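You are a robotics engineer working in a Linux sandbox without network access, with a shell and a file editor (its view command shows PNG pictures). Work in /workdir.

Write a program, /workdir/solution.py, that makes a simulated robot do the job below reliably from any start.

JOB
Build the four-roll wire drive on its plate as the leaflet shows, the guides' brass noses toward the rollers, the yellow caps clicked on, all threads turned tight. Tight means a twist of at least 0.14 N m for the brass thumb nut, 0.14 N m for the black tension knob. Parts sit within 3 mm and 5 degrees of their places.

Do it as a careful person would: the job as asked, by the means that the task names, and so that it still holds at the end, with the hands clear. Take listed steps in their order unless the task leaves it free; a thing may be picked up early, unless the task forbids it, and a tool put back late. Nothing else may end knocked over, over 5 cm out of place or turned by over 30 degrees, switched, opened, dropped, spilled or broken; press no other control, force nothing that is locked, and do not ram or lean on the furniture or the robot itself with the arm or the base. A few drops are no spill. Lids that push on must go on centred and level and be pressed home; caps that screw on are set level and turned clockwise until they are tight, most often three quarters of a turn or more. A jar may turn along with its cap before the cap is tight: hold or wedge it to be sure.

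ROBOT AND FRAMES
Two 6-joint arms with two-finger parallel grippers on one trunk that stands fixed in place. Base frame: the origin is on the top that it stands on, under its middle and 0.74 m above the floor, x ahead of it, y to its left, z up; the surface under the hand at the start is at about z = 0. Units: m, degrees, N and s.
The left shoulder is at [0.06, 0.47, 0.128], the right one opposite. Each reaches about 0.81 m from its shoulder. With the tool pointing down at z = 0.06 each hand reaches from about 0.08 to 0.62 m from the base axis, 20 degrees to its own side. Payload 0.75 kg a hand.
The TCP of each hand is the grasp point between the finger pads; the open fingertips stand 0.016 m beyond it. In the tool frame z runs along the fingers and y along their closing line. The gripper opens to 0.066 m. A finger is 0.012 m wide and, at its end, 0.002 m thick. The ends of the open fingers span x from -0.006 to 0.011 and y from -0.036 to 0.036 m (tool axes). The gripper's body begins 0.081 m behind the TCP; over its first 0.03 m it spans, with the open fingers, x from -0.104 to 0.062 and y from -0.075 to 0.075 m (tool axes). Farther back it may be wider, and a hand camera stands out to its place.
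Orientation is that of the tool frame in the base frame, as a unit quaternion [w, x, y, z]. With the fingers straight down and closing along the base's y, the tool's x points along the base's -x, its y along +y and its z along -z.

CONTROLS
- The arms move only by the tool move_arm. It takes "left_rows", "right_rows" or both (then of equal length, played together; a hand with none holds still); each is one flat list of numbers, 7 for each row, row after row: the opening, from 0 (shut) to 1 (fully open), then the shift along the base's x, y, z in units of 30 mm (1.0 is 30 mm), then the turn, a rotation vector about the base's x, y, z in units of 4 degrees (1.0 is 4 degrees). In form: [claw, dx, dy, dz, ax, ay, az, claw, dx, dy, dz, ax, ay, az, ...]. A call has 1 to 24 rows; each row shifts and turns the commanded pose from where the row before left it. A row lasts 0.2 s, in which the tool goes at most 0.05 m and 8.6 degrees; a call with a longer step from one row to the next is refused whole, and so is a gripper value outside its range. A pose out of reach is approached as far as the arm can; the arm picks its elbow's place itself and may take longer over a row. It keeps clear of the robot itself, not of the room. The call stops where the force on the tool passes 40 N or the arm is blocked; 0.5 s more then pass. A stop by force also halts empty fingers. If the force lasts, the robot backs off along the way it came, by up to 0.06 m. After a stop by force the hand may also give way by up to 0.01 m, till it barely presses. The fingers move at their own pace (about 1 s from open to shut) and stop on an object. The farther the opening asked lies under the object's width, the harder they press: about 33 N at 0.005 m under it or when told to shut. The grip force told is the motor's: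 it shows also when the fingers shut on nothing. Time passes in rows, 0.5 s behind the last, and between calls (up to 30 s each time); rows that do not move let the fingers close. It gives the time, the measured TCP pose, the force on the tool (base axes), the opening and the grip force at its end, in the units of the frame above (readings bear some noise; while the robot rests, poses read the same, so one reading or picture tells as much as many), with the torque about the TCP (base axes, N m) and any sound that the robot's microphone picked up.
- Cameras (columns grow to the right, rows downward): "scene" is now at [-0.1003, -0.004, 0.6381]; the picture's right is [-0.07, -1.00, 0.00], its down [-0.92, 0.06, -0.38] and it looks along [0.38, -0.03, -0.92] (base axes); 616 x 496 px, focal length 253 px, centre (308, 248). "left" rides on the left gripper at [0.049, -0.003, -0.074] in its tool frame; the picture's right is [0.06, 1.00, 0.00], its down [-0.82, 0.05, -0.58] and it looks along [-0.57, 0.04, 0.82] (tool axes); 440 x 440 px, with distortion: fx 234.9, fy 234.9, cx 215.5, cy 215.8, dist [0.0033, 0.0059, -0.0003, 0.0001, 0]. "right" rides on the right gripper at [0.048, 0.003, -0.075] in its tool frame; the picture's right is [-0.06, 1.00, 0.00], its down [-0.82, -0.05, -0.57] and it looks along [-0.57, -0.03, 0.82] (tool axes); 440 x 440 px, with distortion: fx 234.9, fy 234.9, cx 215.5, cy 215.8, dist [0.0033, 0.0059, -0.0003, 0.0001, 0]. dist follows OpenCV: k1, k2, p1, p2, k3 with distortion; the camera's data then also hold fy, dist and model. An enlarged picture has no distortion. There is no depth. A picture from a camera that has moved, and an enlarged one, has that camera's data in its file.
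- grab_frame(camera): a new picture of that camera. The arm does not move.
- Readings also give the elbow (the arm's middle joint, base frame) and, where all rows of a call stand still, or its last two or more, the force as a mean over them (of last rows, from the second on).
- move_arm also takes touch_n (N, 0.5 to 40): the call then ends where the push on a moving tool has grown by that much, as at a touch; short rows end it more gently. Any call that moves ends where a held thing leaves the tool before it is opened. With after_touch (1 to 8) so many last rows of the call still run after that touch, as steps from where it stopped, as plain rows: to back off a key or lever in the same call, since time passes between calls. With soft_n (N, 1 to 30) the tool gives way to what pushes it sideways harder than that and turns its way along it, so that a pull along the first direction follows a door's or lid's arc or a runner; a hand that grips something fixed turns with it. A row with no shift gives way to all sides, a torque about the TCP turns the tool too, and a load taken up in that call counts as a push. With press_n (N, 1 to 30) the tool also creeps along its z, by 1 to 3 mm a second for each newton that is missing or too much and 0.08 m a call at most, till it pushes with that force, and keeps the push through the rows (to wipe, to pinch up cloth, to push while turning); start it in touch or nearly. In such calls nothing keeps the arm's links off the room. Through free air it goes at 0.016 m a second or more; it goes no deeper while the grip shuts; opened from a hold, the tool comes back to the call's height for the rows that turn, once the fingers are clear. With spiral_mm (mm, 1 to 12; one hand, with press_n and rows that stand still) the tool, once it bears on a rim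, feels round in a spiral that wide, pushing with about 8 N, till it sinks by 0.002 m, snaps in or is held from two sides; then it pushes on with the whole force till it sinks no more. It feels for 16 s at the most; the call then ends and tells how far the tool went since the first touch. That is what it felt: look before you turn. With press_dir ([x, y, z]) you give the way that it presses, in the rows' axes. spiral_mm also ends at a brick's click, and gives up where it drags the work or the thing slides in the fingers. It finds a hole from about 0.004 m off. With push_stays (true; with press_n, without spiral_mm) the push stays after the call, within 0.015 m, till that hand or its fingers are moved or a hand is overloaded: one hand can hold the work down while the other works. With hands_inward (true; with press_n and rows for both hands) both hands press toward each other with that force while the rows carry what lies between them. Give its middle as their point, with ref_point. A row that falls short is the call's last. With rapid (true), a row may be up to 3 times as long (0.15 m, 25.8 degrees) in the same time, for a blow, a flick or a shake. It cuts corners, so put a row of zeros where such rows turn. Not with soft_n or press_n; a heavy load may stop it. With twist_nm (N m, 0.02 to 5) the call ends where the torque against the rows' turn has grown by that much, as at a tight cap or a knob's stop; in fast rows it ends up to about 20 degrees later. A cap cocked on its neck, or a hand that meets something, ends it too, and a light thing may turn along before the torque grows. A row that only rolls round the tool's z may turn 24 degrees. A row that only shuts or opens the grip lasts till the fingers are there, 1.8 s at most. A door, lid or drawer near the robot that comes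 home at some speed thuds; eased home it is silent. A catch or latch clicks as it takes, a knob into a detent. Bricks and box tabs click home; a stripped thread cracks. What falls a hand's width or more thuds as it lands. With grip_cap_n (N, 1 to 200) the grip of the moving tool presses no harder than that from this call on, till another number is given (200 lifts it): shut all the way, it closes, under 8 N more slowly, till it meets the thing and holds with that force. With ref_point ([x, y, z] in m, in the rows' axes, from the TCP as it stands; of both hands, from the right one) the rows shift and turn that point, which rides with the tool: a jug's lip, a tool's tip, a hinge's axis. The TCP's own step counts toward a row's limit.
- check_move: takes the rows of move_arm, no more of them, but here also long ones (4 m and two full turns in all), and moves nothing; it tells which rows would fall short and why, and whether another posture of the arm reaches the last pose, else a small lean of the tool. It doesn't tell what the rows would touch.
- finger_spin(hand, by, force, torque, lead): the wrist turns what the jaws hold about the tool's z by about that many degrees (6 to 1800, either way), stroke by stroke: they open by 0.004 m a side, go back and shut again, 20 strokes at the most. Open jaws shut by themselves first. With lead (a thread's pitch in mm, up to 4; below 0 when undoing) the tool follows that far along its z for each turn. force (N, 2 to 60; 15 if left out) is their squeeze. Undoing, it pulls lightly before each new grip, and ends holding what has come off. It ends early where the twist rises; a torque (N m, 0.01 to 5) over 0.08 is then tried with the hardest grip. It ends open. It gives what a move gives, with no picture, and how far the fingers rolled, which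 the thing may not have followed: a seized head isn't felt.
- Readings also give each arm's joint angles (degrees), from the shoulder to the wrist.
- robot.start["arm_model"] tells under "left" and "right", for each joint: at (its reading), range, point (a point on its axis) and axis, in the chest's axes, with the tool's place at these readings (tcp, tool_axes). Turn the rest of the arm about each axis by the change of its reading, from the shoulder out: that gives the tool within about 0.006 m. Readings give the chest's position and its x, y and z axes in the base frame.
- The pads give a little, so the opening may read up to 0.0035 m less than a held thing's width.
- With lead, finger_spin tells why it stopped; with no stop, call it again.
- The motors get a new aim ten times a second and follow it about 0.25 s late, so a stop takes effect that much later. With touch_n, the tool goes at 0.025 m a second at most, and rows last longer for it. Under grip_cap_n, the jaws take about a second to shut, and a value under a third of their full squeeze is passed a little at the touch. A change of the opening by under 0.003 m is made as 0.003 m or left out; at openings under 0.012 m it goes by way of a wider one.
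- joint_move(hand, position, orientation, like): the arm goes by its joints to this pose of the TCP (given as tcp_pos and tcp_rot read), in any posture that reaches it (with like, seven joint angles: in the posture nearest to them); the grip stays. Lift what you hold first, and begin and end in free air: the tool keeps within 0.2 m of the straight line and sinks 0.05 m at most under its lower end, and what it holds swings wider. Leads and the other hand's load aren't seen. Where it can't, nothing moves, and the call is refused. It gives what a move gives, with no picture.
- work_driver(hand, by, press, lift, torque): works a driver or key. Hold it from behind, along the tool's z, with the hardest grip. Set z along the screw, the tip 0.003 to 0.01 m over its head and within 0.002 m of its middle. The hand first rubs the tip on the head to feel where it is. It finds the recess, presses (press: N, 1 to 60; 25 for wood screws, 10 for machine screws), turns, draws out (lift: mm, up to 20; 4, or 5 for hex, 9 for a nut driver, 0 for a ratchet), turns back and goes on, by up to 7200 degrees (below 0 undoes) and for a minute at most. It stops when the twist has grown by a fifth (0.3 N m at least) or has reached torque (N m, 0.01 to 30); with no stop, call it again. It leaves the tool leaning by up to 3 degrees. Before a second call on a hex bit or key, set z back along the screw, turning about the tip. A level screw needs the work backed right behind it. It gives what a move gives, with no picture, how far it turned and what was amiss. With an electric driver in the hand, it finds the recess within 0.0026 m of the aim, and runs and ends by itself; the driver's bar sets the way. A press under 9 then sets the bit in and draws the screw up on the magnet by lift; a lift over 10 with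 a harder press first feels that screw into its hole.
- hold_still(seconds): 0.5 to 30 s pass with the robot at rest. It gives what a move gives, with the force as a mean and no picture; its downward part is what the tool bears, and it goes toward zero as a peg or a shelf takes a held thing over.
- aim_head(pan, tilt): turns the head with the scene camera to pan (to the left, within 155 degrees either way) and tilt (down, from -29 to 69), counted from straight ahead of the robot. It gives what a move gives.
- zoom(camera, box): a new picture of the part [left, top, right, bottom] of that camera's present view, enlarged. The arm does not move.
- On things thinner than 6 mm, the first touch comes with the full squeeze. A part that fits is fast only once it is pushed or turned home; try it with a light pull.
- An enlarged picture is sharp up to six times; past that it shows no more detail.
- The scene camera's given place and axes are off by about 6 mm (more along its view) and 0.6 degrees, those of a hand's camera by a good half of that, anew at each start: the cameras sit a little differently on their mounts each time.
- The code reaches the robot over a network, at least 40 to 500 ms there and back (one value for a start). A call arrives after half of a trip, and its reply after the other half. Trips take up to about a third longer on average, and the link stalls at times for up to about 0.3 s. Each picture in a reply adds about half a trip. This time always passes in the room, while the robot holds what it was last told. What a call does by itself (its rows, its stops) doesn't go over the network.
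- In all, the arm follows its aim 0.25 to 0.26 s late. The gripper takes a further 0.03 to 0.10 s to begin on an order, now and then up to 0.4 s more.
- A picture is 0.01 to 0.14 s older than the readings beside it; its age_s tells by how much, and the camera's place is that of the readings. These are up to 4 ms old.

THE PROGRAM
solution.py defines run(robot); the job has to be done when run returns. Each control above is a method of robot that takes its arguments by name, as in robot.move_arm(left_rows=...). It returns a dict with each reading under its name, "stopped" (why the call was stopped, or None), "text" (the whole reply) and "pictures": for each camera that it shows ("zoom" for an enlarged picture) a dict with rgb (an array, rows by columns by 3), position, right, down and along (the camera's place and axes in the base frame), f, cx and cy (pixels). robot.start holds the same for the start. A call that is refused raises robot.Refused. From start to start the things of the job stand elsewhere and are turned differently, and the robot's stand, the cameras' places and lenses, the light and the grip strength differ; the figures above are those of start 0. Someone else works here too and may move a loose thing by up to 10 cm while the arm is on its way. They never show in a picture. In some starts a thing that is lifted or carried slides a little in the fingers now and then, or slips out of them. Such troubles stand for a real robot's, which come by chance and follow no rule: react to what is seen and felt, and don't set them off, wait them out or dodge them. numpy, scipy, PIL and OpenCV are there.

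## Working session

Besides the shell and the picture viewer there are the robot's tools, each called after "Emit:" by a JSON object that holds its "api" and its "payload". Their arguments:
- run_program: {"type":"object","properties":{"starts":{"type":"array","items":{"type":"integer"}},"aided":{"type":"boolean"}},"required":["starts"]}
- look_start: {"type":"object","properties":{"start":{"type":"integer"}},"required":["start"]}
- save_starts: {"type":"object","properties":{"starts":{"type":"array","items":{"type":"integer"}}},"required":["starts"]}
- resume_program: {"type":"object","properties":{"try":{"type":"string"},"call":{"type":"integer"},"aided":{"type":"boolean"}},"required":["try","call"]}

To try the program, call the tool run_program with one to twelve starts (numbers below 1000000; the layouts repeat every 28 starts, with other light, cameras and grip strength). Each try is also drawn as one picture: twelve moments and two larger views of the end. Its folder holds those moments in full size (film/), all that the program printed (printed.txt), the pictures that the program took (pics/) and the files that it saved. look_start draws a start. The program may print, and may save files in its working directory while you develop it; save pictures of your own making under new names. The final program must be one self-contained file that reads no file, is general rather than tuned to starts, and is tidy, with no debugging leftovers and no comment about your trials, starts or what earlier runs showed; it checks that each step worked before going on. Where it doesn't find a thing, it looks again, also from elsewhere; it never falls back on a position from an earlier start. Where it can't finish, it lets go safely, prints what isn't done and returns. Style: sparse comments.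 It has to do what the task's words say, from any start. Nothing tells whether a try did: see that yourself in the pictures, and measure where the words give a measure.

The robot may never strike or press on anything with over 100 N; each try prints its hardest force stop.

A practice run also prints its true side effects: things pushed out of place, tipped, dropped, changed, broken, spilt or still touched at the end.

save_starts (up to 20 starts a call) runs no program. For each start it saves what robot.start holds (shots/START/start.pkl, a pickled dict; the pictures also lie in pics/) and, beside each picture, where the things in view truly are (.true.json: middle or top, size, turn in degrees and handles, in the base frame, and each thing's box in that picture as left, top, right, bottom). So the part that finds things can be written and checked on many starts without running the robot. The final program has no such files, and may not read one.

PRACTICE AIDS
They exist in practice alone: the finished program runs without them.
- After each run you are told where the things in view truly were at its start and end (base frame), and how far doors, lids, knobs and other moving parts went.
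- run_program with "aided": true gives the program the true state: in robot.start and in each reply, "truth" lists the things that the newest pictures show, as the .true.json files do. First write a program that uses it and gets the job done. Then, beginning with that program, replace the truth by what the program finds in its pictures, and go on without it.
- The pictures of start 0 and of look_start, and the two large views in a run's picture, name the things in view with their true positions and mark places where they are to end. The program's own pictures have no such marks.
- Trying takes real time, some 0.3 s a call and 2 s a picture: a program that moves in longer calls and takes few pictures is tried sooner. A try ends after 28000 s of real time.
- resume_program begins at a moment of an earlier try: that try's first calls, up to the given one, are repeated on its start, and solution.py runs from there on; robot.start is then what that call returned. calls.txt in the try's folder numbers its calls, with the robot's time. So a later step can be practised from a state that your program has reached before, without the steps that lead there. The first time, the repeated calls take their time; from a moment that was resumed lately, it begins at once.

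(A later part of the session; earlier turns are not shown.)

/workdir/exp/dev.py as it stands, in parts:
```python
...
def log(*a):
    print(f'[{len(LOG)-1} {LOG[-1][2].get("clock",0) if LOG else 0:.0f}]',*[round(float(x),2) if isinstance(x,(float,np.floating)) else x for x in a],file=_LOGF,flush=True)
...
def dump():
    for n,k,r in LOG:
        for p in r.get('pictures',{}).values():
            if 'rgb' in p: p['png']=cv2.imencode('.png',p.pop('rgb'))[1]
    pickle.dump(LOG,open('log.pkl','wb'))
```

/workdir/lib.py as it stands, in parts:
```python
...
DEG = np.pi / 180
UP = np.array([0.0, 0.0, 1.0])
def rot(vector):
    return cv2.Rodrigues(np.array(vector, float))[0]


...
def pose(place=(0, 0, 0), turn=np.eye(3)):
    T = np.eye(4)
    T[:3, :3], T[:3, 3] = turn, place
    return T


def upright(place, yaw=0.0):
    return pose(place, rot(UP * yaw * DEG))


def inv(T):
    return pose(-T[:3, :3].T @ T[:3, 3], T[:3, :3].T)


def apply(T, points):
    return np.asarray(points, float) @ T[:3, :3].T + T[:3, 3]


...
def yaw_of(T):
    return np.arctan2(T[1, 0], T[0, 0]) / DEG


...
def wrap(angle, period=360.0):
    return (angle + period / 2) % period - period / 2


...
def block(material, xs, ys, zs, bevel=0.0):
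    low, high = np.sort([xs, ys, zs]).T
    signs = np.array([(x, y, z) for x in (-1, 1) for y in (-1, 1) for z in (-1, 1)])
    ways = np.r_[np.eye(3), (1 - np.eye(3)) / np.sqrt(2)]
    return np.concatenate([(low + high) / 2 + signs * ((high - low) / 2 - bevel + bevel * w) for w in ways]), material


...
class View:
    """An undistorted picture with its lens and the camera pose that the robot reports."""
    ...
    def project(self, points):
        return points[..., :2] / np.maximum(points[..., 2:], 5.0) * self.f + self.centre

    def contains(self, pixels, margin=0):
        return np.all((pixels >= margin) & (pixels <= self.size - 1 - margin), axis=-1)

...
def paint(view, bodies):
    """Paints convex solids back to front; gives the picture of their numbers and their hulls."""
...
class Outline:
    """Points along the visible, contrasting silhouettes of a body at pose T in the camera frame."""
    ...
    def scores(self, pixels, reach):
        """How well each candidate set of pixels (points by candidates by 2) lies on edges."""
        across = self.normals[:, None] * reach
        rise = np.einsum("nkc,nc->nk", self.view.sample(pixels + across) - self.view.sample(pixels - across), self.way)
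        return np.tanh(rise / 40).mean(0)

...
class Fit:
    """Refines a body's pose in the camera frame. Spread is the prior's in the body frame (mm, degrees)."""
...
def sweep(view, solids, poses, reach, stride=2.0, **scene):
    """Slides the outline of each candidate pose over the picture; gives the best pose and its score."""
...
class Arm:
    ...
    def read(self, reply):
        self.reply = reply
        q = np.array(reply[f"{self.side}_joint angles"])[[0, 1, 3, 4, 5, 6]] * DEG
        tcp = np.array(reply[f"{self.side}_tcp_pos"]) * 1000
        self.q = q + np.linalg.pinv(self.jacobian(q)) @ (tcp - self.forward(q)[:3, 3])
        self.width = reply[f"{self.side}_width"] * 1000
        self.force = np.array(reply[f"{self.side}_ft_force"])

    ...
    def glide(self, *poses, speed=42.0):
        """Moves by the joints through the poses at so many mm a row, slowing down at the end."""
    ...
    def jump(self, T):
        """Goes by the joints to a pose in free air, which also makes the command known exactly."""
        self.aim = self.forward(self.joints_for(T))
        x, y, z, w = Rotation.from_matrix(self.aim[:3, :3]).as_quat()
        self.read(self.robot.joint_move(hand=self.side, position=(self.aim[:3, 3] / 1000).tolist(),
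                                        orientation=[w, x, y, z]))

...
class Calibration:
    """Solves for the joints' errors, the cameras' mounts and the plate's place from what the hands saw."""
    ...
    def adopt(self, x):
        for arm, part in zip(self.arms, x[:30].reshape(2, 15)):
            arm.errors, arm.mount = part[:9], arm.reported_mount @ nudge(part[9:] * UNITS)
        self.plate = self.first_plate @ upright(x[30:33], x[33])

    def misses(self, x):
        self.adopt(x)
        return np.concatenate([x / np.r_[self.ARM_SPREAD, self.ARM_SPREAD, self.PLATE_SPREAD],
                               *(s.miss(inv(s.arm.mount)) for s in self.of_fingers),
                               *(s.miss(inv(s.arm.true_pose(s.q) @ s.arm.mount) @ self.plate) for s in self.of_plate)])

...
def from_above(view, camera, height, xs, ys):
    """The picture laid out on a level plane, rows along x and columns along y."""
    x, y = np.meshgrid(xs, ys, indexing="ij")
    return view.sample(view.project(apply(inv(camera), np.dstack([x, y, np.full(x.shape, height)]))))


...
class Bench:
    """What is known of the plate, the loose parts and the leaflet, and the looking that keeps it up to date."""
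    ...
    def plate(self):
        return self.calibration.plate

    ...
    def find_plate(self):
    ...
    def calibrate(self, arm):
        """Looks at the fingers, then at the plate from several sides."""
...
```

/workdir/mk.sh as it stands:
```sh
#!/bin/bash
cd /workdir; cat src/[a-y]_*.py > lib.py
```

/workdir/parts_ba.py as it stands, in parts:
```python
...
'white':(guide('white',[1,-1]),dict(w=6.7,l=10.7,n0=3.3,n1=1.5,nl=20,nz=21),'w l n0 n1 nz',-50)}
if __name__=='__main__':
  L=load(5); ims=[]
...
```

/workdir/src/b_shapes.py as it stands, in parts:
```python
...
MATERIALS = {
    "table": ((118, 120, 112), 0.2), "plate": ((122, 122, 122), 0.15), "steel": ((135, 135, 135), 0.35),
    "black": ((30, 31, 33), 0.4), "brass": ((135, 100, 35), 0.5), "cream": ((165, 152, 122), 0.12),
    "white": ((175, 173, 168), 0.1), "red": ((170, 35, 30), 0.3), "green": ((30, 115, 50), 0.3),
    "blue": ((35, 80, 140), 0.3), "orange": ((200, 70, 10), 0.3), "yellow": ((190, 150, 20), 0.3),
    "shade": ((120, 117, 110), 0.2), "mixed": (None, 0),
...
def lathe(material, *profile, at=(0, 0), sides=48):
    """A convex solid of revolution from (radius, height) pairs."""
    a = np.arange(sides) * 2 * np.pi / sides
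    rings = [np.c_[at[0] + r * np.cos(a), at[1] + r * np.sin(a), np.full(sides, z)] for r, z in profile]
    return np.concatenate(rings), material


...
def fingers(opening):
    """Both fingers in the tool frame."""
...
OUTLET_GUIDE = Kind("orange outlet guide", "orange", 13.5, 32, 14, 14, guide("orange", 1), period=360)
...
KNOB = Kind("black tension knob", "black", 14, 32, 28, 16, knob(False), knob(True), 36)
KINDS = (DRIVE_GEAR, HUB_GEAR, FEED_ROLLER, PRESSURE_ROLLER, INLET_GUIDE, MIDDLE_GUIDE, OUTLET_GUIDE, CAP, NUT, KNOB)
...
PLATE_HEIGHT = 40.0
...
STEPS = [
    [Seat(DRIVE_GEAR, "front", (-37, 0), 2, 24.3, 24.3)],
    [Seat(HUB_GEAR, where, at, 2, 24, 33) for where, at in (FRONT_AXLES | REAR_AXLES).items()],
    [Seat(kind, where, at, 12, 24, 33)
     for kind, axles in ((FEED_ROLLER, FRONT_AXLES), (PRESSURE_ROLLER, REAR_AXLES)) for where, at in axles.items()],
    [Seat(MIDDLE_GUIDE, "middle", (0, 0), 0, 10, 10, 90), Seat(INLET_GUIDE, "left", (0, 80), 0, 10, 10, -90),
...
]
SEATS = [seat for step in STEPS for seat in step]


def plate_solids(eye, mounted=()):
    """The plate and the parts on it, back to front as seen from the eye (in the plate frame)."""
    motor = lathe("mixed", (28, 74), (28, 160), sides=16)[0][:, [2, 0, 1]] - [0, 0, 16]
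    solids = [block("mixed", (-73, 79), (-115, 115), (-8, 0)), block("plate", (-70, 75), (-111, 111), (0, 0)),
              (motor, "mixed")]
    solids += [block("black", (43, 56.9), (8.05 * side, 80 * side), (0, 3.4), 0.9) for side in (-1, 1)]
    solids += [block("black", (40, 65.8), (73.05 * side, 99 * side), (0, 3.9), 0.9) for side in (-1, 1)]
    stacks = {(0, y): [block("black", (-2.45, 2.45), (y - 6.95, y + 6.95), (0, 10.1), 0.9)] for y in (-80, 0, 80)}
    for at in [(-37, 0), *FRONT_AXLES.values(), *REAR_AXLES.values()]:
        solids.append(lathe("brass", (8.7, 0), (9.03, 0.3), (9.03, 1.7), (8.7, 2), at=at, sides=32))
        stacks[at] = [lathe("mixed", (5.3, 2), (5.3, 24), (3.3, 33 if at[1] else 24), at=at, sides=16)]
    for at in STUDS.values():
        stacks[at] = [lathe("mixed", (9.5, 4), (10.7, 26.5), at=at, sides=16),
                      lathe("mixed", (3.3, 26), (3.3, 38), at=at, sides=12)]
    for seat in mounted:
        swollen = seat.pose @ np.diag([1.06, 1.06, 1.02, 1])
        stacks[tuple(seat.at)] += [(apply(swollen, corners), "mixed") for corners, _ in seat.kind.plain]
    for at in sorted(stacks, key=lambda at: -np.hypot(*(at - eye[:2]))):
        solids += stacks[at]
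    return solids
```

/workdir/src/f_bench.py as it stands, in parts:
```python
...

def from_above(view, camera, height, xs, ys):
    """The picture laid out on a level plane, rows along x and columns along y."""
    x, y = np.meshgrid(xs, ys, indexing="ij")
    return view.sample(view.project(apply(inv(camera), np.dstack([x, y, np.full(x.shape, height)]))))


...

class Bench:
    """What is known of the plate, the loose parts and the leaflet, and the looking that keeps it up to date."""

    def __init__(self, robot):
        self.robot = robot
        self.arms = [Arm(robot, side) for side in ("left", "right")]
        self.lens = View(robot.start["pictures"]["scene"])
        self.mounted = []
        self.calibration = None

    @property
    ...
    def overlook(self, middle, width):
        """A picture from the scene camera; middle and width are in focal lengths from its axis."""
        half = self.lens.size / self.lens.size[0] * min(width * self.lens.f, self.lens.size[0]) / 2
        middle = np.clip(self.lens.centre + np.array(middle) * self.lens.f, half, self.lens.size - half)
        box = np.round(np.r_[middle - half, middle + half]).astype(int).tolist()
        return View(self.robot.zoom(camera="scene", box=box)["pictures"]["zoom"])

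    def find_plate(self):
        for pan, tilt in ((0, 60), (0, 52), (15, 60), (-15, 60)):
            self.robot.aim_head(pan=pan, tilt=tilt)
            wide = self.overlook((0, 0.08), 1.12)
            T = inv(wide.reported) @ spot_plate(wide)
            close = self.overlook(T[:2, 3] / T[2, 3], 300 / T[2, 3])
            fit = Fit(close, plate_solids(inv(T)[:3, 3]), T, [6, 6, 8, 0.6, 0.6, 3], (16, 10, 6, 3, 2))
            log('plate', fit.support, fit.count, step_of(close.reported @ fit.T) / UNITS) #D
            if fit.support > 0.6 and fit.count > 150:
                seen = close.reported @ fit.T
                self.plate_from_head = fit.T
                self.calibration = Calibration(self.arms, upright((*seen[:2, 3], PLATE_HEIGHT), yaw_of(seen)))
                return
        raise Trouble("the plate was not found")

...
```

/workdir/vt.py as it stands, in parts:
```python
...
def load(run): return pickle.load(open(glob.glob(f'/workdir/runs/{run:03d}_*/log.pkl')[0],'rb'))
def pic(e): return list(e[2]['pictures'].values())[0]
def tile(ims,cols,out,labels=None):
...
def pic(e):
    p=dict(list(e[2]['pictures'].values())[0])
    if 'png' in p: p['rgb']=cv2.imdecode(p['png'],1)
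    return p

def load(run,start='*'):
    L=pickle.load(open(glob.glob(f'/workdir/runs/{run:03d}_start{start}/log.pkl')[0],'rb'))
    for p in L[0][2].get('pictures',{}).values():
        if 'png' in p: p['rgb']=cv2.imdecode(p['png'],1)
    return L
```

```bash
cd /workdir; for s in 2 3 4 5 6 7 8 9 10 11 12 13; do echo == $s $(stat -c %y runs/009_start$s/solution.py runs/009_start$s/log.pkl | cut -c12-19); grep -E "Trace|Trouble|TEXT" runs/009_start$s/dev.txt; grep "see plate" runs/009_start$s/dev.txt | awk '{printf "%s/%s ",$5,$6}'; echo; grep calib runs/009_start$s/dev.txt | tail -1 | tr -s ' '; done
```

```text
== 2 00:19:15 00:20:19
0.92/293 0.89/241 1.0/94 0.99/175 0.87/277 0.99/179 0.99/87 0.83/235 
[24 0] calib [-1.45 0.04 0.25 2.66 0.01 -1.09 -0.05 -0. 0.02 -1.17 0.03 -5.45 -0.14 0.31 -0.22 0.97 0.53 0.09 -1.41 -2.48 -1.36 -0.05 -0. 0.01 -0.02 -1.05 1.91 0.14 0.12 0.2 -1.01 -0.33 0.02 0.42]
== 3 00:20:04 00:20:59
0.88/269 0.88/239 1.0/72 0.98/158 0.89/278 0.96/174 1.0/74 0.85/236 
[24 0] calib [-0.75 0.31 -0.22 -0.82 -0.46 -2.19 -0.12 -0.01 0.13 -1.97 -0.28 -3.84 0.41 0.15 -0.25 0.48 0.45 -0.14 -0.48 -3.02 -4.67 -0.04 -0. -0.03 -0.87 0.38 0.59 0.25 0.2 0.15 11.25 11.97 0.01 0.44]
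== 4 00:20:09 00:21:07
0.96/255 0.94/233 0.99/70 0.98/172 0.87/297 0.98/185 1.0/81 0.82/241 
[24 0] calib [-1.43 -0.04 0.11 3.45 0.19 -3.81 0.01 0. -0. -0.46 0.19 -2.04 0.07 0.1 -0.11 0.15 0.45 0.07 -1.44 -0.52 3.96 -0.06 -0.01 0.1 -0.61 -0.32 5.99 0.05 0.01 0.14 -8.08 1.28 -0.01 -0.35]
== 5 00:20:11 00:21:07
0.91/274 0.9/246 1.0/68 0.98/171 0.93/285 0.99/169 1.0/70 0.82/219 
[24 0] calib [-0.3 0.41 0.14 -0.38 -1.39 -3.14 -0.13 -0.02 0.16 0.11 3.19 -2.51 0.15 -0.32 -0.05 1.79 0.73 -0.2 -5.05 -1.88 0.47 -0.05 -0.01 0.07 0.48 -1.08 -3.02 0.09 -0.03 -0.07 14.71 -2.15 -0.01 0.23]
== 6 00:19:44 00:20:42
0.98/273 0.93/253 1.0/86 0.98/186 0.86/278 0.98/179 1.0/80 0.84/236 
[24 0] calib [-1. 0.02 0.54 0.74 1.8 0.9 -0.04 -0. 0. -0.71 1.61 6.13 -0.11 -0.01 0.28 0.48 0.49 -0.53 -0.51 -0.36 2.21 -0.12 -0.01 0.11 0.69 0.94 -1.94 -0.22 -0.12 -0.05 -6.46 -3.91 -0.01 0.39]
== 7 00:19:15 00:20:22
0.9/296 0.89/251 1.0/86 0.96/179 0.98/161 1.0/117 1.0/74 0.94/110 
[24 0] calib [-0.68 0.09 0.25 2.03 -0.52 -2.51 -0.04 -0. 0.03 0.06 -1.51 -1.76 0.01 0.02 -0.09 1.4 0.89 -0.31 -2.9 -1.08 0.69 0.02 0. -0.01 -1.14 -1.17 -0.15 -0.43 0.02 -0.23 -0.85 1.85 0. -0.24]
== 8 00:19:37 00:20:36
0.88/302 0.91/263 1.0/87 0.98/197 0.95/216 0.98/164 1.0/76 0.94/198 
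[24 0] calib [-0.84 0.12 0.29 1.33 1.55 -1.88 0.09 0.01 -0.04 -0.98 -1.33 7.98 0.08 -0.05 0.24 -0.11 -0.04 0.33 1.12 -0.67 -0.19 -0.02 -0. 0.03 -0.2 1.42 10.64 0.23 -0.17 0.02 -0.62 2.13 0. -0.02]
== 9 00:19:15 00:20:19
0.89/279 0.88/256 0.99/80 0.98/174 0.98/229 0.97/156 1.0/76 0.89/167 
[24 0] calib [ 0.88 0.12 0.1 -0.7 -2.26 0.78 -0.02 -0.01 0.05 2.37 0.79 1.1 -0.13 -0.05 0.09 -0.59 0.71 -0.3 -1.29 1.91 1.97 -0.13 -0.01 0.11 -2.88 2. 0.53 0.02 0. 0.2 12.2 0.44 -0.01 -1.28]
== 10 00:19:15 00:20:19
0.97/310 0.89/256 0.99/74 0.98/185 0.95/291 0.97/178 1.0/79 0.81/227 
[24 0] calib [ 0.1 0.47 -0.29 -1.12 -0.35 -0.5 -0.05 -0. -0.01 -3. -0.14 2.84 -0.37 0.22 0.22 0.66 0.59 0.04 -0.81 -2.8 0.03 -0.14 -0.02 0.16 1.25 3.68 0.15 0.41 -0.27 0.02 12.49 -7.65 -0. 0.01]
== 11 00:19:45 00:20:45
0.99/225 0.96/209 0.99/84 0.96/157 0.88/272 0.97/167 0.99/68 0.83/228 
[24 0] calib [ 0.02 0.51 -0.47 0.12 -0.04 4.09 -0.07 -0.01 0.1 -2.15 1. -1.26 0.3 -0.25 -0.11 0.77 0.6 -0.41 -2.11 -0.5 1.83 -0.14 -0.01 0.18 -0.88 2.55 -3.12 0.18 -0.41 -0.03 6.98 7.65 0.01 1. ]
== 12 00:19:45 00:20:45
0.98/240 0.94/211 0.99/88 0.98/163 0.9/274 0.98/189 1.0/69 0.86/240 
[24 0] calib [ 0.49 0.53 0.08 -1.84 -0.8 1.35 -0.16 -0.02 0.17 -1.6 1. 1.56 0.39 0.3 -0.01 1.41 0.66 -0.13 -3.54 -0.96 -4.9 -0.08 -0.01 0.08 -3.19 1.28 -2.06 -0.05 0.38 0.09 2.1 -0.31 -0.03 0.47]
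== 13 00:20:06 00:21:03
0.92/302 0.88/247 0.99/74 0.98/186 0.98/276 0.98/175 1.0/75 0.86/227 
[24 0] calib [ -1.13 -0.26 0.41 3.33 -0.82 -0.64 0.13 0.01 -0.12 3.82 1.41 1.97 -0.28 0.22 -0.12 -0.86 -0.07 0.24 0.98 -0.29 -3.54 -0.05 -0.01 0.05 3.29 0.44 1.32 0.07 -0.35 0. 3.63 -10.57 -0. -0.95]
```

```bash
cd /workdir && cat >> vt.py <<'E'

import lib
lib.log=lambda *a:None
class Replay:
    class Refused(Exception): pass
    def __init__(s,L): s.L=L; s.i=0; s.start=L[0][2]
    def __getattr__(s,n):
        if n.startswith('__'): raise AttributeError(n)
        def f(**k):
            s.i+=1
            while s.L[s.i][0]!=n: s.i+=1
            e=s.L[s.i]; r=dict(e[2])
            if n=='zoom': r['pictures']={'zoom':pic(e)}
            return r
        return f
E
cat > t11.py <<'E'
from vt import *
D={}
for s in range(2,14):
    L=load(9,s); b=Bench(Replay(L))
    for a in b.arms: a.jump(a.park)
    b.find_plate(); b.robot.i=7
    for a in b.arms: b.calibrate(a); a.glide(a.park)
    D[s]=(b.calibration.first_plate,b.calibration.x,b.plate_from_head)
    print(s,b.plate[:3,3],round(yaw_of(b.plate),2),np.abs(b.calibration.misses(b.calibration.x)[34:]).max().round(1))
pickle.dump(D,open('cal9.pkl','wb'))
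ims=[]
for s in range(2,14):
    L=load(9,s); ims.append(cv2.resize(pic(L[4])['rgb'][:260],None,fx=.75,fy=.75))
tile(ims,4,'a',range(2,14))
E
time python t11.py
```

```text
2 [217.21  20.21  40.02] 0.6 0.9
3 [273.88  22.2   40.01] 0.66 1.4
4 [317.22 -31.59  39.99] -0.13 1.1
5 [270.66  19.13  39.99] 0.35 1.5
6 [314.15 -27.88  39.99] 0.6 1.1
7 [315.13 119.39  40.  ] 0.03 1.1
8 [312.6   72.06  40.  ] 0.17 1.1
9 [318.44  66.97  39.99] -0.92 1.5
10 [269.12  22.28  40.  ] 0.22 1.6
11 [266.34 -80.45  40.01] -0.12 1.3
12 [266.51 -80.51  39.97] 0.46 2.0
13 [317.96  19.21  40.  ] -0.27 1.1
real	1m7.761s
user	1m4.563s
sys	0m3.940s
```

View /workdir/v/a.png

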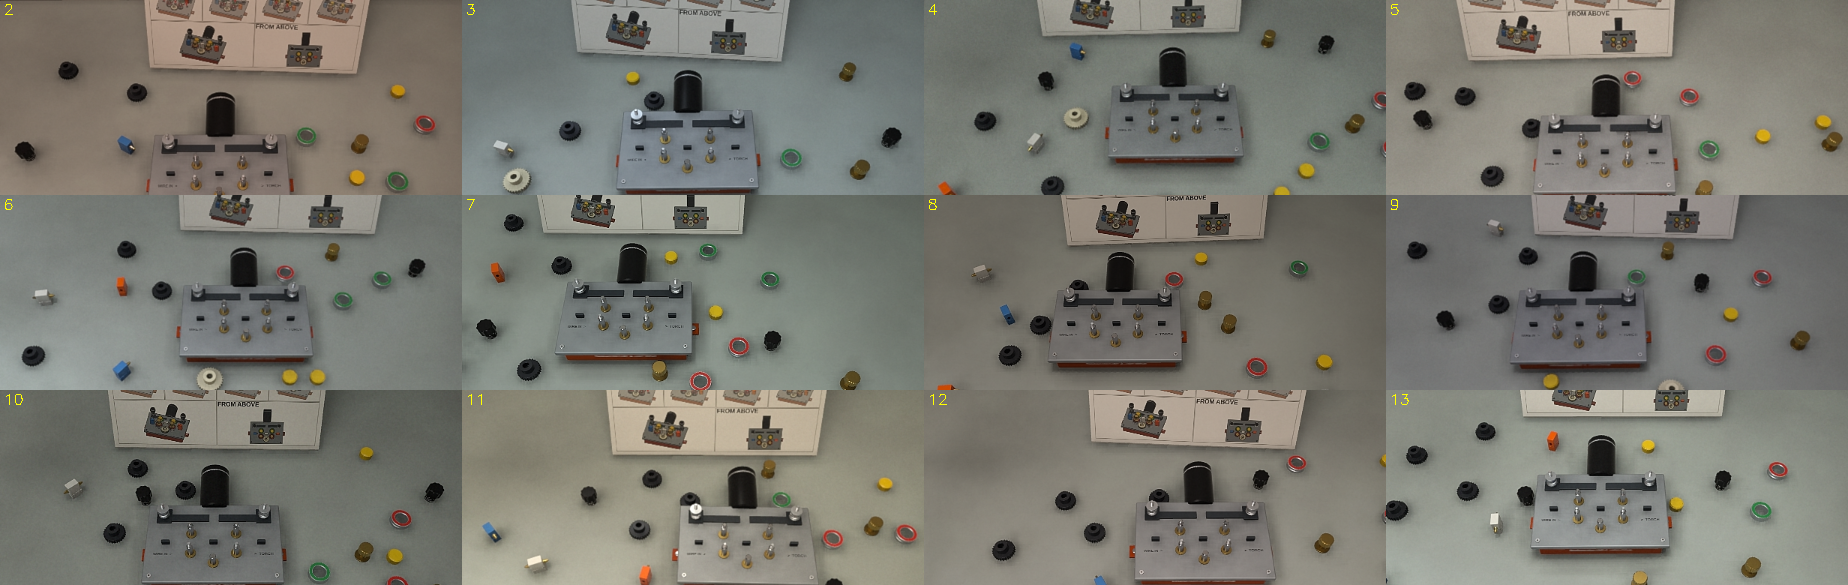

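```bash
cd /workdir && cat > t12.py <<'E'
from vt import *
D=pickle.load(open('cal9.pkl','rb'))
def scene(s):
    L=load(9,s); P0,x,T=D[s]; P=P0@upright(x[30:33],x[33]); close=View(pic(L[5])); E=inv(close.reported)@P@inv(T)
    vs=[View(pic(L[i])) for i in(4,6,7)]+[View(L[0][2]['pictures']['scene'])]
    for v in vs: v.pose=v.reported@E
    return L,P,vs
if __name__=='__main__':
    L,P,vs=scene(2)
    xs=np.arange(700,-160,-1.); ims=[]
    im=np.hstack([from_above(vs[1],vs[1].pose,0,xs,np.arange(700,0,-1.)),from_above(vs[2],vs[2].pose,0,xs,np.arange(0,-760,-1.))]).astype('u1')
    for x in range(-100,701,100): cv2.line(im,(0,700-x),(1460,700-x),(0,255,255),1); cv2.putText(im,str(x),(2,698-x),0,.4,(255,255,0))
    for y in range(-700,701,100): cv2.line(im,(700-y,0),(700-y,860),(0,255,255),1); cv2.putText(im,str(y),(702-y,12),0,.4,(255,255,0))
    tile([im],1,'a')
    for s in (6,8):
        L,P,vs=scene(s); v=vs[3]
        def f(p,show=False):
            T=inv(v.pose)@upright((p[0],p[1],0),p[2])@pose(turn=rot([0,p[3]*DEG,0]))
            l=Outline(v,[block('white',(0,0),(-p[4],p[4]),(0,p[5]))],T,spacing=2)
            return -l.scores(l.pixels[:,None],1.5)[0] if len(l)>50 else 0
        from scipy.optimize import differential_evolution as de
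        r=de(f,[(520,600),(-120,120),(-5,5),(5,50),(140,220),(200,420)],seed=0,maxiter=60,tol=1e-3,polish=False); print(s,r.x,r.fun,P[:2,3])
E
time python t12.py
```

```text
6 [ 570.68 -100.38   -0.97   30.79  211.8   327.6 ] -0.9069431419366563 [314.15 -27.88]
8 [549.46 -19.67   3.79  26.26 208.41 302.97] -0.811235876038244 [312.6   72.06]
real	0m6.986s
user	0m6.816s
sys	0m0.154s
```

View /workdir/v/a.png

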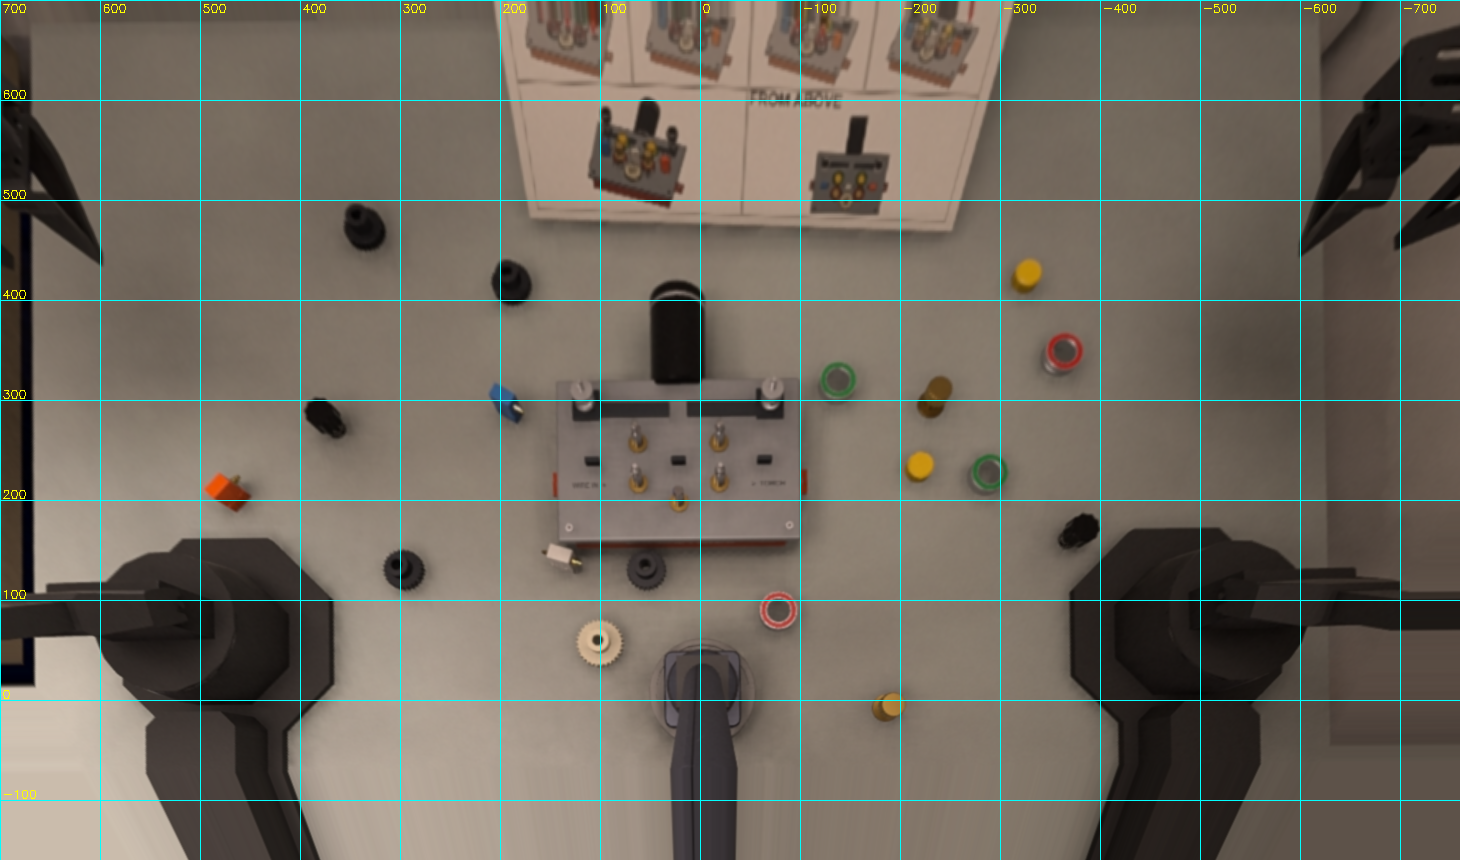

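```bash
cd /workdir && cat > src/e_detect.py <<'E'
# ---------------------------------------------------------------- finding things in pictures

def from_above(view, image, height, xs, ys):
    """A picture of the view laid out on a level plane, rows along x and columns along y."""
    x, y = np.meshgrid(xs, ys, indexing="ij")
    pixels = view.project(apply(inv(view.pose), np.dstack([x, y, np.full(x.shape, height)])))
    return cv2.remap(image.astype(np.float32), pixels.astype(np.float32), None, cv2.INTER_LINEAR,
                     borderMode=cv2.BORDER_REPLICATE)


def spot_plate(view):
    """The plate's rough pose, by matching the pattern of its bars, tenons and washers."""
    def detail(image):
        image = np.log(image + 20)
        return image - cv2.GaussianBlur(image, (0, 0), 8)

    xs, ys = np.arange(0, 640, 2.0), np.arange(-420, 420, 2.0)
    image = detail(from_above(view, view.smooth, PLATE_HEIGHT + 3, xs, ys))
    marks = [(corners, MATERIALS[m][0]) for corners, m in plate_solids(UP) if m in ("black", "brass")]
    matches = []
    for yaw in range(-180, 180, 4):
        pattern = np.full((140, 140, 3), MATERIALS["plate"][0], np.float32)
        for corners, colour in marks:
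            cells = apply(upright((140, 140, 0), yaw), corners)[:, 1::-1] / 2
            cv2.fillConvexPoly(pattern, cv2.convexHull(np.round(cells * 8).astype(np.int32)), colour, shift=3)
        _, score, _, (j, i) = cv2.minMaxLoc(cv2.matchTemplate(image, detail(pattern), cv2.TM_CCORR))
        matches.append((score, xs[i] + 140, ys[j] + 140, yaw))
    _, x, y, yaw = max(matches)
    return upright((x, y, PLATE_HEIGHT), yaw)


def spot_leaflet(view, plate):
    """The leaflet's pose, from the long bright edge of its foot behind the plate."""
    xs, ys = plate[0, 3] + np.arange(190, 420, 2.0), np.arange(-480, 480, 2.0)
    grey = np.log(from_above(view, view.smooth.mean(2), 0, xs, ys) + 20)
    rise = np.clip(np.gradient(grey, axis=0), -0.02, 0.08)
    matches = []
    for yaw in np.arange(-10, 10.1, 0.5):
        edge = np.zeros((41, 211), np.float32)
        slant = round(105 * np.sin(yaw * DEG))
        cv2.line(edge, (0, 20 + slant), (210, 20 - slant), 1.0)
        _, score, _, (j, i) = cv2.minMaxLoc(cv2.matchTemplate(rise, edge, cv2.TM_CCORR))
        matches.append((score, xs[i + 20], ys[j + 105], yaw))
    _, x, y, yaw = max(matches)
    return upright((x, y, 0), yaw) @ pose(turn=rot([0, LEAFLET_LEAN * DEG, 0]))


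class Colours:
    """Which pixels show each material, judged against the table round them; fixtures are left out."""

    def __init__(self, view, fixtures):
        self.view = view
        hidden = (paint(view, fixtures)[0] > 0).astype(np.uint8)
        hidden[[0, -1]] = hidden[:, [0, -1]] = 1
        self.open = cv2.dilate(hidden, np.ones((3, 3))) == 0
        small, usable = view.smooth[::4, ::4] + 1, self.open[::4, ::4]
        grey = small.mean(2)
        table = np.median(small[usable & (grey >= np.percentile(grey[usable], 25))], axis=0)
        for blur, least, most in ((25, 0.55, 1.6), (12, 0.7, 1.2), (6, 0.75, 1.12)):
            ratio = small / table
            bare = usable & (ratio.min(2) > least) & (ratio.max(2) < most) & (np.ptp(ratio, axis=2) < 0.15)
            weight = np.dstack([bare] * 3).astype(np.float32)
            table = ((cv2.GaussianBlur(small * weight, (0, 0), blur) + 0.01 * table)
                     / (cv2.GaussianBlur(weight, (0, 0), blur) + 0.01))
        r, g, b = np.moveaxis((view.smooth + 1) / cv2.resize(table, tuple(view.size)), 2, 0)
        golden = (r > 1.03 * g) & (r < 1.5 * g) & (r > 0.3)
        self.masks = {name: mask & self.open for name, mask in {
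            "black": np.maximum(np.maximum(r, g), b) < 0.6 - 1.5 * np.maximum(abs(r - b) - 0.08, 0),
            "cream": (r > 1.09 * b) & (r < 1.5 * b) & (g > 1.03 * b) & (g > 0.55),
            "white": (b > 1.2) & (r < 1.1 * b),
            "red": (r > 1.45 * g) & (b > 0.78 * g) & (r > 0.5),
            "orange": (r > 1.55 * g) & (b < 0.78 * g) & (r > 0.4),
            "green": (g > 1.25 * r) & (g > 1.12 * b) & (g > 0.35),
            "blue": (b > 1.3 * r) & (b > 1.08 * g) & (b > 0.4),
            "yellow": golden & (g > 2.2 * b),
            "brass": golden & (g > 1.35 * b) & (g < 3.8 * b),
        }.items()}

    def silhouette(self, kind, T):
        numbers, _ = paint(self.view, [(kind.plain, T)])
        return np.array([False] + [material == kind.material for _, material in kind.plain])[numbers]

    def agreement(self, kind, T):
        """The share of a part's silhouette that has its colour, less the share of a rim round it."""
        inside = self.silhouette(kind, T)
        rim = cv2.dilate(inside.astype(np.uint8), None, iterations=int(3 * self.view.f / T[2, 3]) + 1) > inside
        mask, shown = self.masks[kind.material], (inside & self.open).sum()
        if shown < max(0.25 * inside.sum(), 30):
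            return 0.0
        return mask[inside].sum() / shown - mask[rim].sum() / ((rim & self.open).sum() + 1)


class Part:
    """A loose part, with how sure the look was that placed it."""

    def __init__(self, kind, T, score=1.0):
        self.kind, self.pose, self.score = kind, T, score

    @property
    def middle(self):
        return apply(self.pose, UP * self.kind.height / 2)

    def distance(self, place):
        return np.hypot(*(self.middle - place)[:2])


def fit_standing(view, kind, place, fixtures, reach=8.0):
    """Fits a part that stands on the table within so many mm of a place."""
    yaws = np.arange(0, kind.period, 15) if kind.is_guide else [0]
    guesses = [inv(view.pose) @ upright((*place[:2], 0), yaw) for yaw in yaws]
    scale = view.f / guesses[0][2, 3]
    T, _ = sweep(view, kind.plain, guesses, reach * scale, max(1.0, scale), before=fixtures)
    return Fit(view, kind.plain, T, [5, 5, 0.5, 0.2, 0.2, 10], (max(3, 2 * scale), 2.5, 2), before=fixtures, spacing=2.0)


def find_parts(colours, fixtures, kinds):
    """The parts of these kinds that stand on the table in a view."""
    view, found = colours.view, []
    xs, ys = np.arange(-90, 720, 3.0), np.arange(-660, 660, 3.0)
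    for kind in kinds:
        coloured_height = kind.height * (1.0 if kind.material in ("white", "red", "green") else 0.5)
        density = cv2.GaussianBlur(from_above(view, colours.masks[kind.material], coloured_height, xs, ys), (0, 0), 3.6)
        for i, j in np.argwhere((density > 0.15) & (density < 0.995) & (density == cv2.dilate(density, np.ones((9, 9))))):
            seen_at = apply(inv(view.pose), (xs[i], ys[j], coloured_height))
            if not view.contains(view.project(seen_at), 4) or not 50 < seen_at[2] < 2.0 * view.f:
                continue
            fit = fit_standing(view, kind, (xs[i], ys[j]), fixtures, 10)
            agreement = colours.agreement(kind, fit.T)
            if agreement > 0.35 and fit.support > 0.35:
                found.append(Part(kind, view.pose @ fit.T, (2 * agreement + fit.support) / 3))
                found[-1].dbg = (agreement, fit.support) #D
    parts = []
    for part in sorted(found, key=lambda part: -part.score):
        if all(part.distance(other.middle) > 22 for other in parts):
            parts.append(part)
        else: [setattr(o, 'rival', (part.kind.name, part.score)) for o in parts if part.distance(o.middle) <= 22 and not hasattr(o, 'rival') and o.kind is not part.kind] #D
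    return parts


E
python - <<'E'
s=open('src/f_bench.py').read()
a=s.index("def from_above"); b=s.index("class Bench")
s=s[:a]+s[b:]
s=s.replace('''        self.calibration = None
''','''        self.calibration = self.leaflet = None
        self.head_error = np.eye(4)
''').replace('''        return View(self.robot.zoom(camera="scene", box=box)["pictures"]["zoom"])
''','''        view = View(self.robot.zoom(camera="scene", box=box)["pictures"]["zoom"])
        view.pose = view.reported @ self.head_error
        view.fingers = [(fingers(arm.width), inv(view.pose) @ arm.tool) for arm in self.arms]
        return view

    def fixtures(self, view):
        """Everything known that is not a loose part and may cover the table in a view."""
        base = inv(view.pose)
        stands = [lathe("mixed", (52, 0), (45, 60), sides=12)]
        stands += [lathe("mixed", *profile, at=arm.shoulder[:2], sides=12)
                   for arm in self.arms for profile in (((106, 0), (106, 22)), ((65, 0), (65, 160)))]
        return [(stands, base), (LEAFLET, base @ self.leaflet), *view.fingers,
                ([(corners, "mixed") for corners, _ in plate_solids(UP, self.mounted)], base @ self.plate)]
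''').replace('''                self.plate_from_head = fit.T
''','''                self.plate_from_head = fit.T
                self.leaflet = spot_leaflet(wide, seen)
''')
open('src/f_bench.py','w').write(s)
s=open('src/b_shapes.py').read()
s=s.replace('''SEATS = [seat for step in STEPS for seat in step]
''','''SEATS = [seat for step in STEPS for seat in step]

LEAFLET_LEAN = 26.0
LEAFLET = [block("mixed", (-3, 3), (-214, 214), (-3, 320))]
''').replace('''    solids = [block("mixed", (-73, 79), (-115, 115), (-8, 0)), block("plate", (-70, 75), (-111, 111), (0, 0)),
              (motor, "mixed")]
''','''    solids = [block("mixed", (-62, 66), (-104, 104), (-40, -8)), block("mixed", (-13, 13), (-126, 126), (-40, -34)),
              block("mixed", (-73, 79), (-115, 115), (-8, 0)), block("plate", (-70, 75), (-111, 111), (0, 0)),
              (motor, "mixed")]
''')
open('src/b_shapes.py','w').write(s)
E
./mk.sh; cat > t13.py <<'E'
from t12 import *
import time,sys
def bench(s):
    L,P,vs=scene(s); b=Bench(Replay(L)); b.calibration=Calibration(b.arms,D[s][0]); b.calibration.adopt(D[s][1])
    for a in b.arms: a.read(L[3][2])
    b.leaflet=spot_leaflet(vs[0],P)
    for v in vs: v.fingers=[(fingers(66),inv(v.pose)@a.tool) for a in b.arms]
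    tr={}
    for e in L:
        for t in e[2].get('truth',[]): tr[tuple(t['centre'])]=t
    return L,b,vs,list(tr.values())
def judge(parts,tr,seen,tag):
    for p in parts:
        d=[p.distance(np.array(t['centre'])*1e3) for t in tr]; k=int(np.argmin(d)); t=tr[k]
        rv=getattr(p,'rival',('',0))
        if d[k]>15:
            if p.kind is not KNOB or p.score<.7: print(tag,'FALSE?',p.kind.name,p.middle,np.array(p.dbg))
            continue
        dy=wrap(yaw_of(p.pose)-t['yaw']-180*(p.kind is OUTLET_GUIDE),p.kind.period) if p.kind.is_guide else 0
        ok=t['name']==p.kind.name
        if ok: seen.add(k)
        if not ok or d[k]>8 or abs(dy)>10 or p.score<.6 or p.score-rv[1]<.08: print(tag,'ok' if ok else 'WRONG '+t['name'],p.kind.name,p.middle.round(),round(d[k]),round(dy),np.array(p.dbg),rv[0],round(p.score-rv[1],2))
def show(c,parts):
    im=c.view.rgb.copy(); im[~c.open]=im[~c.open]//2+np.array([40,0,40],'u1')
    for m,k in c.masks.items(): im[k]=np.clip(np.array(MATERIALS[m][0])*(1.45 if m!='black' else 0),0,255)
    for p in parts: cv2.putText(im,p.kind.name.split()[-1],tuple(c.view.project(apply(inv(c.view.pose),p.middle)).astype(int)+[10,-8]),0,.35,(0,255,255))
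    return im
if __name__=='__main__':
    ims=[]
    for s in range(2,14):
        L,b,vs,tr=bench(s); seen=set(); t=time.time()
        for i,v in enumerate(vs[:3]):
            fx=b.fixtures(v); c=Colours(v,fx); parts=find_parts(c,fx,KINDS); judge(parts,tr,seen,(s,i))
            if s in(8,11): ims.append(show(c,parts))
        print(s,'missed',[(t['name'],t['centre']) for k,t in enumerate(tr) if k not in seen],len(tr),b.leaflet[:2,3],round(time.time()-t,1))
    tile(ims,3,'a')
E
python t13.py
```

```text
(2, 0) ok blue inlet guide [288. 189.  14.] 5 178 [0.75 0.92]  0.81
(2, 0) ok black hub gear [128.  55.  10.] 2 0 [0.51 0.55]  0.52
(2, 0) FALSE? black hub gear [153.41 114.52  15.89] [0.54 0.45]
(2, 0) FALSE? black hub gear [-59.02 -17.51  11.  ] [0.53 0.38]
(2, 0) FALSE? black hub gear [157.62 -62.89  15.89] [0.42 0.44]
(2, 1) ok blue inlet guide [288. 190.  14.] 5 178 [0.77 0.92]  0.82
(2, 1) ok black hub gear [128.  55.  10.] 2 0 [0.53 0.49]  0.52
(2, 1) FALSE? black tension knob [145.57 114.24  18.45] [0.5  0.55]
(2, 2) FALSE? black tension knob [-62.2  -21.28  11.25] [0.68 0.35]
(2, 2) FALSE? black tension knob [150.2  -72.63  19.05] [0.4  0.45]
2 missed [] 16 [475.21 -42.  ] 1.8
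(3, 0) ok green pressure roller [  72. -205.    3.] 11 0 [0.86 1.  ]  0.91
(3, 0) ok red feed roller [  77. -305.    7.] 12 0 [0.85 1.  ]  0.9
(3, 0) ok blue inlet guide [161. 187.  16.] 10 0 [0.86 0.96] white middle guide 0.38
(3, 0) ok green pressure roller [ 273. -158.    6.] 10 0 [0.84 1.  ]  0.89
(3, 0) ok brass thumb nut [ 249. -271.   14.] 11 0 [0.81 1.  ]  0.87
(3, 0) ok brass thumb nut [ 463. -288.   15.] 11 0 [0.79 1.  ]  0.86
(3, 0) ok yellow axle cap [ 178. -125.    7.] 10 0 [0.75 1.  ] brass thumb nut 0.23
(3, 0) FALSE? black tension knob [202.33 100.69  18.51] [0.36 0.42]
(3, 1) ok blue inlet guide [161. 187.  16.] 9 1 [0.86 0.88] white middle guide 0.38
(3, 1) FALSE? black tension knob [205.5  108.25  19.15] [0.45 0.41]
(3, 1) FALSE? black tension knob [-47.34 423.52  16.  ] [0.39 0.35]
(3, 2) ok green pressure roller [  72. -204.    4.] 11 0 [0.86 1.  ]  0.91
(3, 2) ok red feed roller [  77. -306.    5.] 12 0 [0.85 1.  ]  0.9
(3, 2) ok green pressure roller [ 273. -158.    6.] 10 0 [0.82 1.  ]  0.88
(3, 2) ok red feed roller [ 179. -371.    7.] 12 0 [0.81 1.  ]  0.87
(3, 2) ok brass thumb nut [ 249. -271.   14.] 11 0 [0.82 0.98]  0.87
(3, 2) ok yellow axle cap [ 178. -125.    7.] 10 0 [0.74 1.  ] brass thumb nut 0.2
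(3, 2) ok brass thumb nut [ 463. -288.   15.] 11 0 [0.77 0.95]  0.83
(3, 2) FALSE? black tension knob [ 155.95 -422.39   11.48] [0.62 0.66]
(3, 2) FALSE? black tension knob [ 111.51 -378.47   14.53] [0.63 0.59]
(3, 2) FALSE? black hub gear [ -42.19 -428.83   11.02] [0.6  0.53]
(3, 2) FALSE? black hub gear [209.26  -8.46  15.92] [0.38 0.5 ]
3 missed [] 16 [515.88  46.  ] 1.8
(4, 0) ok blue inlet guide [505. 162.  15.] 3 174 [0.81 0.88] white middle guide 0.32
(4, 0) FALSE? black hub gear [-75.61  49.26   6.13] [0.43 0.4 ]
(4, 1) FALSE? black tension knob [-72.19 110.01  12.74] [0.36 0.43]
(4, 1) FALSE? black tension knob [-72.73 152.1   13.22] [0.35 0.43]
(4, 2) FALSE? black tension knob [ -74.82 -344.7    13.75] [0.42 0.54]
4 missed [] 16 [569.22  32.  ] 2.8
(5, 0) ok blue inlet guide [36. 94. 14.] 9 1 [0.76 0.89] white middle guide 0.18
(5, 0) ok orange outlet guide [129. 206.  14.] 9 5 [0.7  0.93]  0.78
(5, 0) FALSE? black tension knob [197.47 -37.74  16.62] [0.4  0.52]
(5, 0) FALSE? black hub gear [206.8   -3.85  16.  ] [0.35 0.55]
(5, 1) ok blue inlet guide [36. 94. 14.] 10 1 [0.75 0.91] white middle guide 0.17
(5, 1) ok orange outlet guide [129. 206.  14.] 9 4 [0.68 0.95]  0.77
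(5, 1) FALSE? black tension knob [-42.44 415.58  15.99] [0.6  0.56]
(5, 1) FALSE? black tension knob [-42.57 516.73  15.74] [0.41 0.38]
(5, 2) FALSE? black tension knob [ 152.58 -427.71   11.29] [0.67 0.52]
(5, 2) FALSE? black hub gear [204.18 -42.18  14.74] [0.37 0.5 ]
5 missed [] 16 [522.66  96.  ] 2.1
(6, 0) ok black hub gear [508. 217.  13.] 8 0 [0.91 0.89] black tension knob 0.37
(6, 0) ok orange outlet guide [406. 211.  15.] 9 5 [0.66 0.97]  0.76
(6, 0) FALSE? black hub gear [248.24  33.04  15.88] [0.46 0.63]
(6, 0) FALSE? black tension knob [-78.96 287.8   12.66] [0.41 0.42]
(6, 0) FALSE? black tension knob [-77.33 122.67  12.16] [0.4  0.41]
(6, 0) FALSE? black tension knob [ -73.36 -292.87   12.12] [0.37 0.45]
(6, 1) ok blue inlet guide [223. 185.  15.] 8 0 [0.88 1.  ]  0.92
(6, 1) ok orange outlet guide [406. 210.  15.] 9 5 [0.67 0.97]  0.77
(6, 1) FALSE? black hub gear [249.41  35.48  15.88] [0.46 0.74]
(6, 1) FALSE? black tension knob [-79.25 306.59  12.64] [0.39 0.45]
(6, 1) FALSE? black tension knob [-77.07 108.22  12.2 ] [0.39 0.38]
(6, 2) FALSE? black hub gear [248.38  36.09  15.86] [0.37 0.63]
(6, 2) FALSE? black hub gear [ -76.08 -326.93    6.53] [0.38 0.47]
6 missed [] 16 [ 572.15 -102.  ] 2.0
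(7, 0) FALSE? black tension knob [244.35  43.14  20.22] [0.58 0.5 ]
(7, 0) FALSE? black tension knob [-74.69 142.08  11.4 ] [0.43 0.67]
(7, 0) FALSE? black tension knob [-74.95  97.93  11.39] [0.42 0.67]
(7, 0) FALSE? black tension knob [-74.44 169.09  11.35] [0.45 0.6 ]
(7, 0) FALSE? black tension knob [-73.87 215.26  11.41] [0.45 0.47]
(7, 0) FALSE? black tension knob [-74.21 250.81  11.34] [0.45 0.47]
(7, 0) FALSE? black tension knob [ -74.66 -217.91   11.31] [0.38 0.57]
(7, 0) FALSE? black tension knob [ -74.83 -248.13   11.86] [0.38 0.56]
(7, 0) FALSE? black hub gear [-56.12   5.95  13.89] [0.37 0.37]
(7, 1) FALSE? black tension knob [-74.94 273.82  11.4 ] [0.47 0.71]
(7, 1) FALSE? black tension knob [244.21  43.13  20.23] [0.58 0.44]
(7, 1) FALSE? black tension knob [-74.72 138.25  11.39] [0.43 0.67]
(7, 1) FALSE? black tension knob [-74.78 106.1   11.39] [0.42 0.62]
(7, 1) FALSE? black tension knob [-73.88 207.1   11.32] [0.45 0.47]
(7, 1) FALSE? black tension knob [-73.6  251.    11.38] [0.45 0.47]
(7, 1) FALSE? black tension knob [-73.74 181.18  11.41] [0.45 0.4 ]
(7, 1) FALSE? black tension knob [-75.28  81.1   11.92] [0.39 0.5 ]
(7, 2) FALSE? black tension knob [ -74.74 -241.18   11.84] [0.39 0.5 ]
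7 missed [] 16 [555.13 108.  ] 6.4
(8, 0) ok blue inlet guide [352. 281.  15.] 8 2 [0.88 1.  ]  0.92
(8, 1) ok blue inlet guide [352. 281.  15.] 8 -178 [0.88 0.97] white middle guide 0.48
8 missed [] 16 [552.6 -20. ] 1.9
(9, 0) ok black hub gear [534. 412.  12.] 10 0 [0.87 0.85] black tension knob 0.42
(9, 0) ok white middle guide [583. 253.  16.] 9 -2 [0.79 1.  ]  0.86
(9, 1) ok blue inlet guide [257. 465.  15.] 9 -3 [0.85 1.  ]  0.9
(9, 1) ok black hub gear [534. 412.  12.] 10 0 [0.89 0.87] black tension knob 0.44
(9, 1) ok white middle guide [583. 253.  16.] 9 1 [0.76 1.  ]  0.84
(9, 1) FALSE? black tension knob [-37.74 525.39  11.13] [0.59 0.42]
(9, 1) FALSE? black hub gear [255.65 103.78  15.92] [0.46 0.39]
9 missed [] 18 [568.44 -38.  ] 1.8
(10, 0) ok orange outlet guide [125. 145.  14.] 8 4 [0.72 0.82]  0.75
(10, 1) ok orange outlet guide [126. 145.  14.] 8 5 [0.74 0.79]  0.75
(10, 1) FALSE? black hub gear [-44.95 427.63  11.01] [0.59 0.57]
10 missed [] 16 [521.12  22.  ] 2.0
(11, 0) ok blue inlet guide [299. 373.  13.] 6 -180 [0.71 1.  ]  0.81
(11, 0) ok orange outlet guide [216.  88.  15.] 3 -178 [0.64 0.94]  0.74
(11, 0) FALSE? black tension knob [195.75 -49.76  17.19] [0.47 0.5 ]
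(11, 1) ok blue inlet guide [299. 373.  13.] 6 -180 [0.69 0.97]  0.79
(11, 1) ok orange outlet guide [216.  89.  15.] 3 -178 [0.65 0.94]  0.75
(11, 1) FALSE? black tension knob [191.01  -3.37  16.  ] [0.37 0.47]
(11, 2) FALSE? black hub gear [ -42.92 -423.67   11.01] [0.51 0.5 ]
(11, 2) FALSE? black tension knob [ -41.95 -521.22   12.72] [0.49 0.39]
11 missed [] 16 [502.34 -30.  ] 2.0
(12, 0) ok blue inlet guide [191.  89.  16.] 6 178 [0.9  0.94] white middle guide 0.34
(12, 2) FALSE? black hub gear [ -48.89 -434.76   12.27] [0.5  0.38]
12 missed [] 16 [516.51 -76.  ] 2.0
(13, 0) ok orange outlet guide [500. 115.  14.] 3 -176 [0.7 1. ]  0.8
(13, 0) FALSE? black tension knob [ -72.78 -235.4    11.43] [0.43 0.57]
(13, 0) FALSE? black tension knob [ -71.3  -101.48   11.63] [0.46 0.38]
(13, 1) ok blue inlet guide [200. 382.  15.] 9 -2 [0.85 0.94]  0.88
(13, 1) ok orange outlet guide [500. 115.  15.] 4 -177 [0.75 1.  ]  0.83
(13, 1) FALSE? black hub gear [-43.36 432.35  12.83] [0.54 0.47]
(13, 2) FALSE? black tension knob [ -73.32 -319.55   11.55] [0.42 0.56]
(13, 2) FALSE? black tension knob [ -72.92 -243.49   11.5 ] [0.42 0.53]
13 missed [] 16 [583.96 -26.  ] 2.2
```

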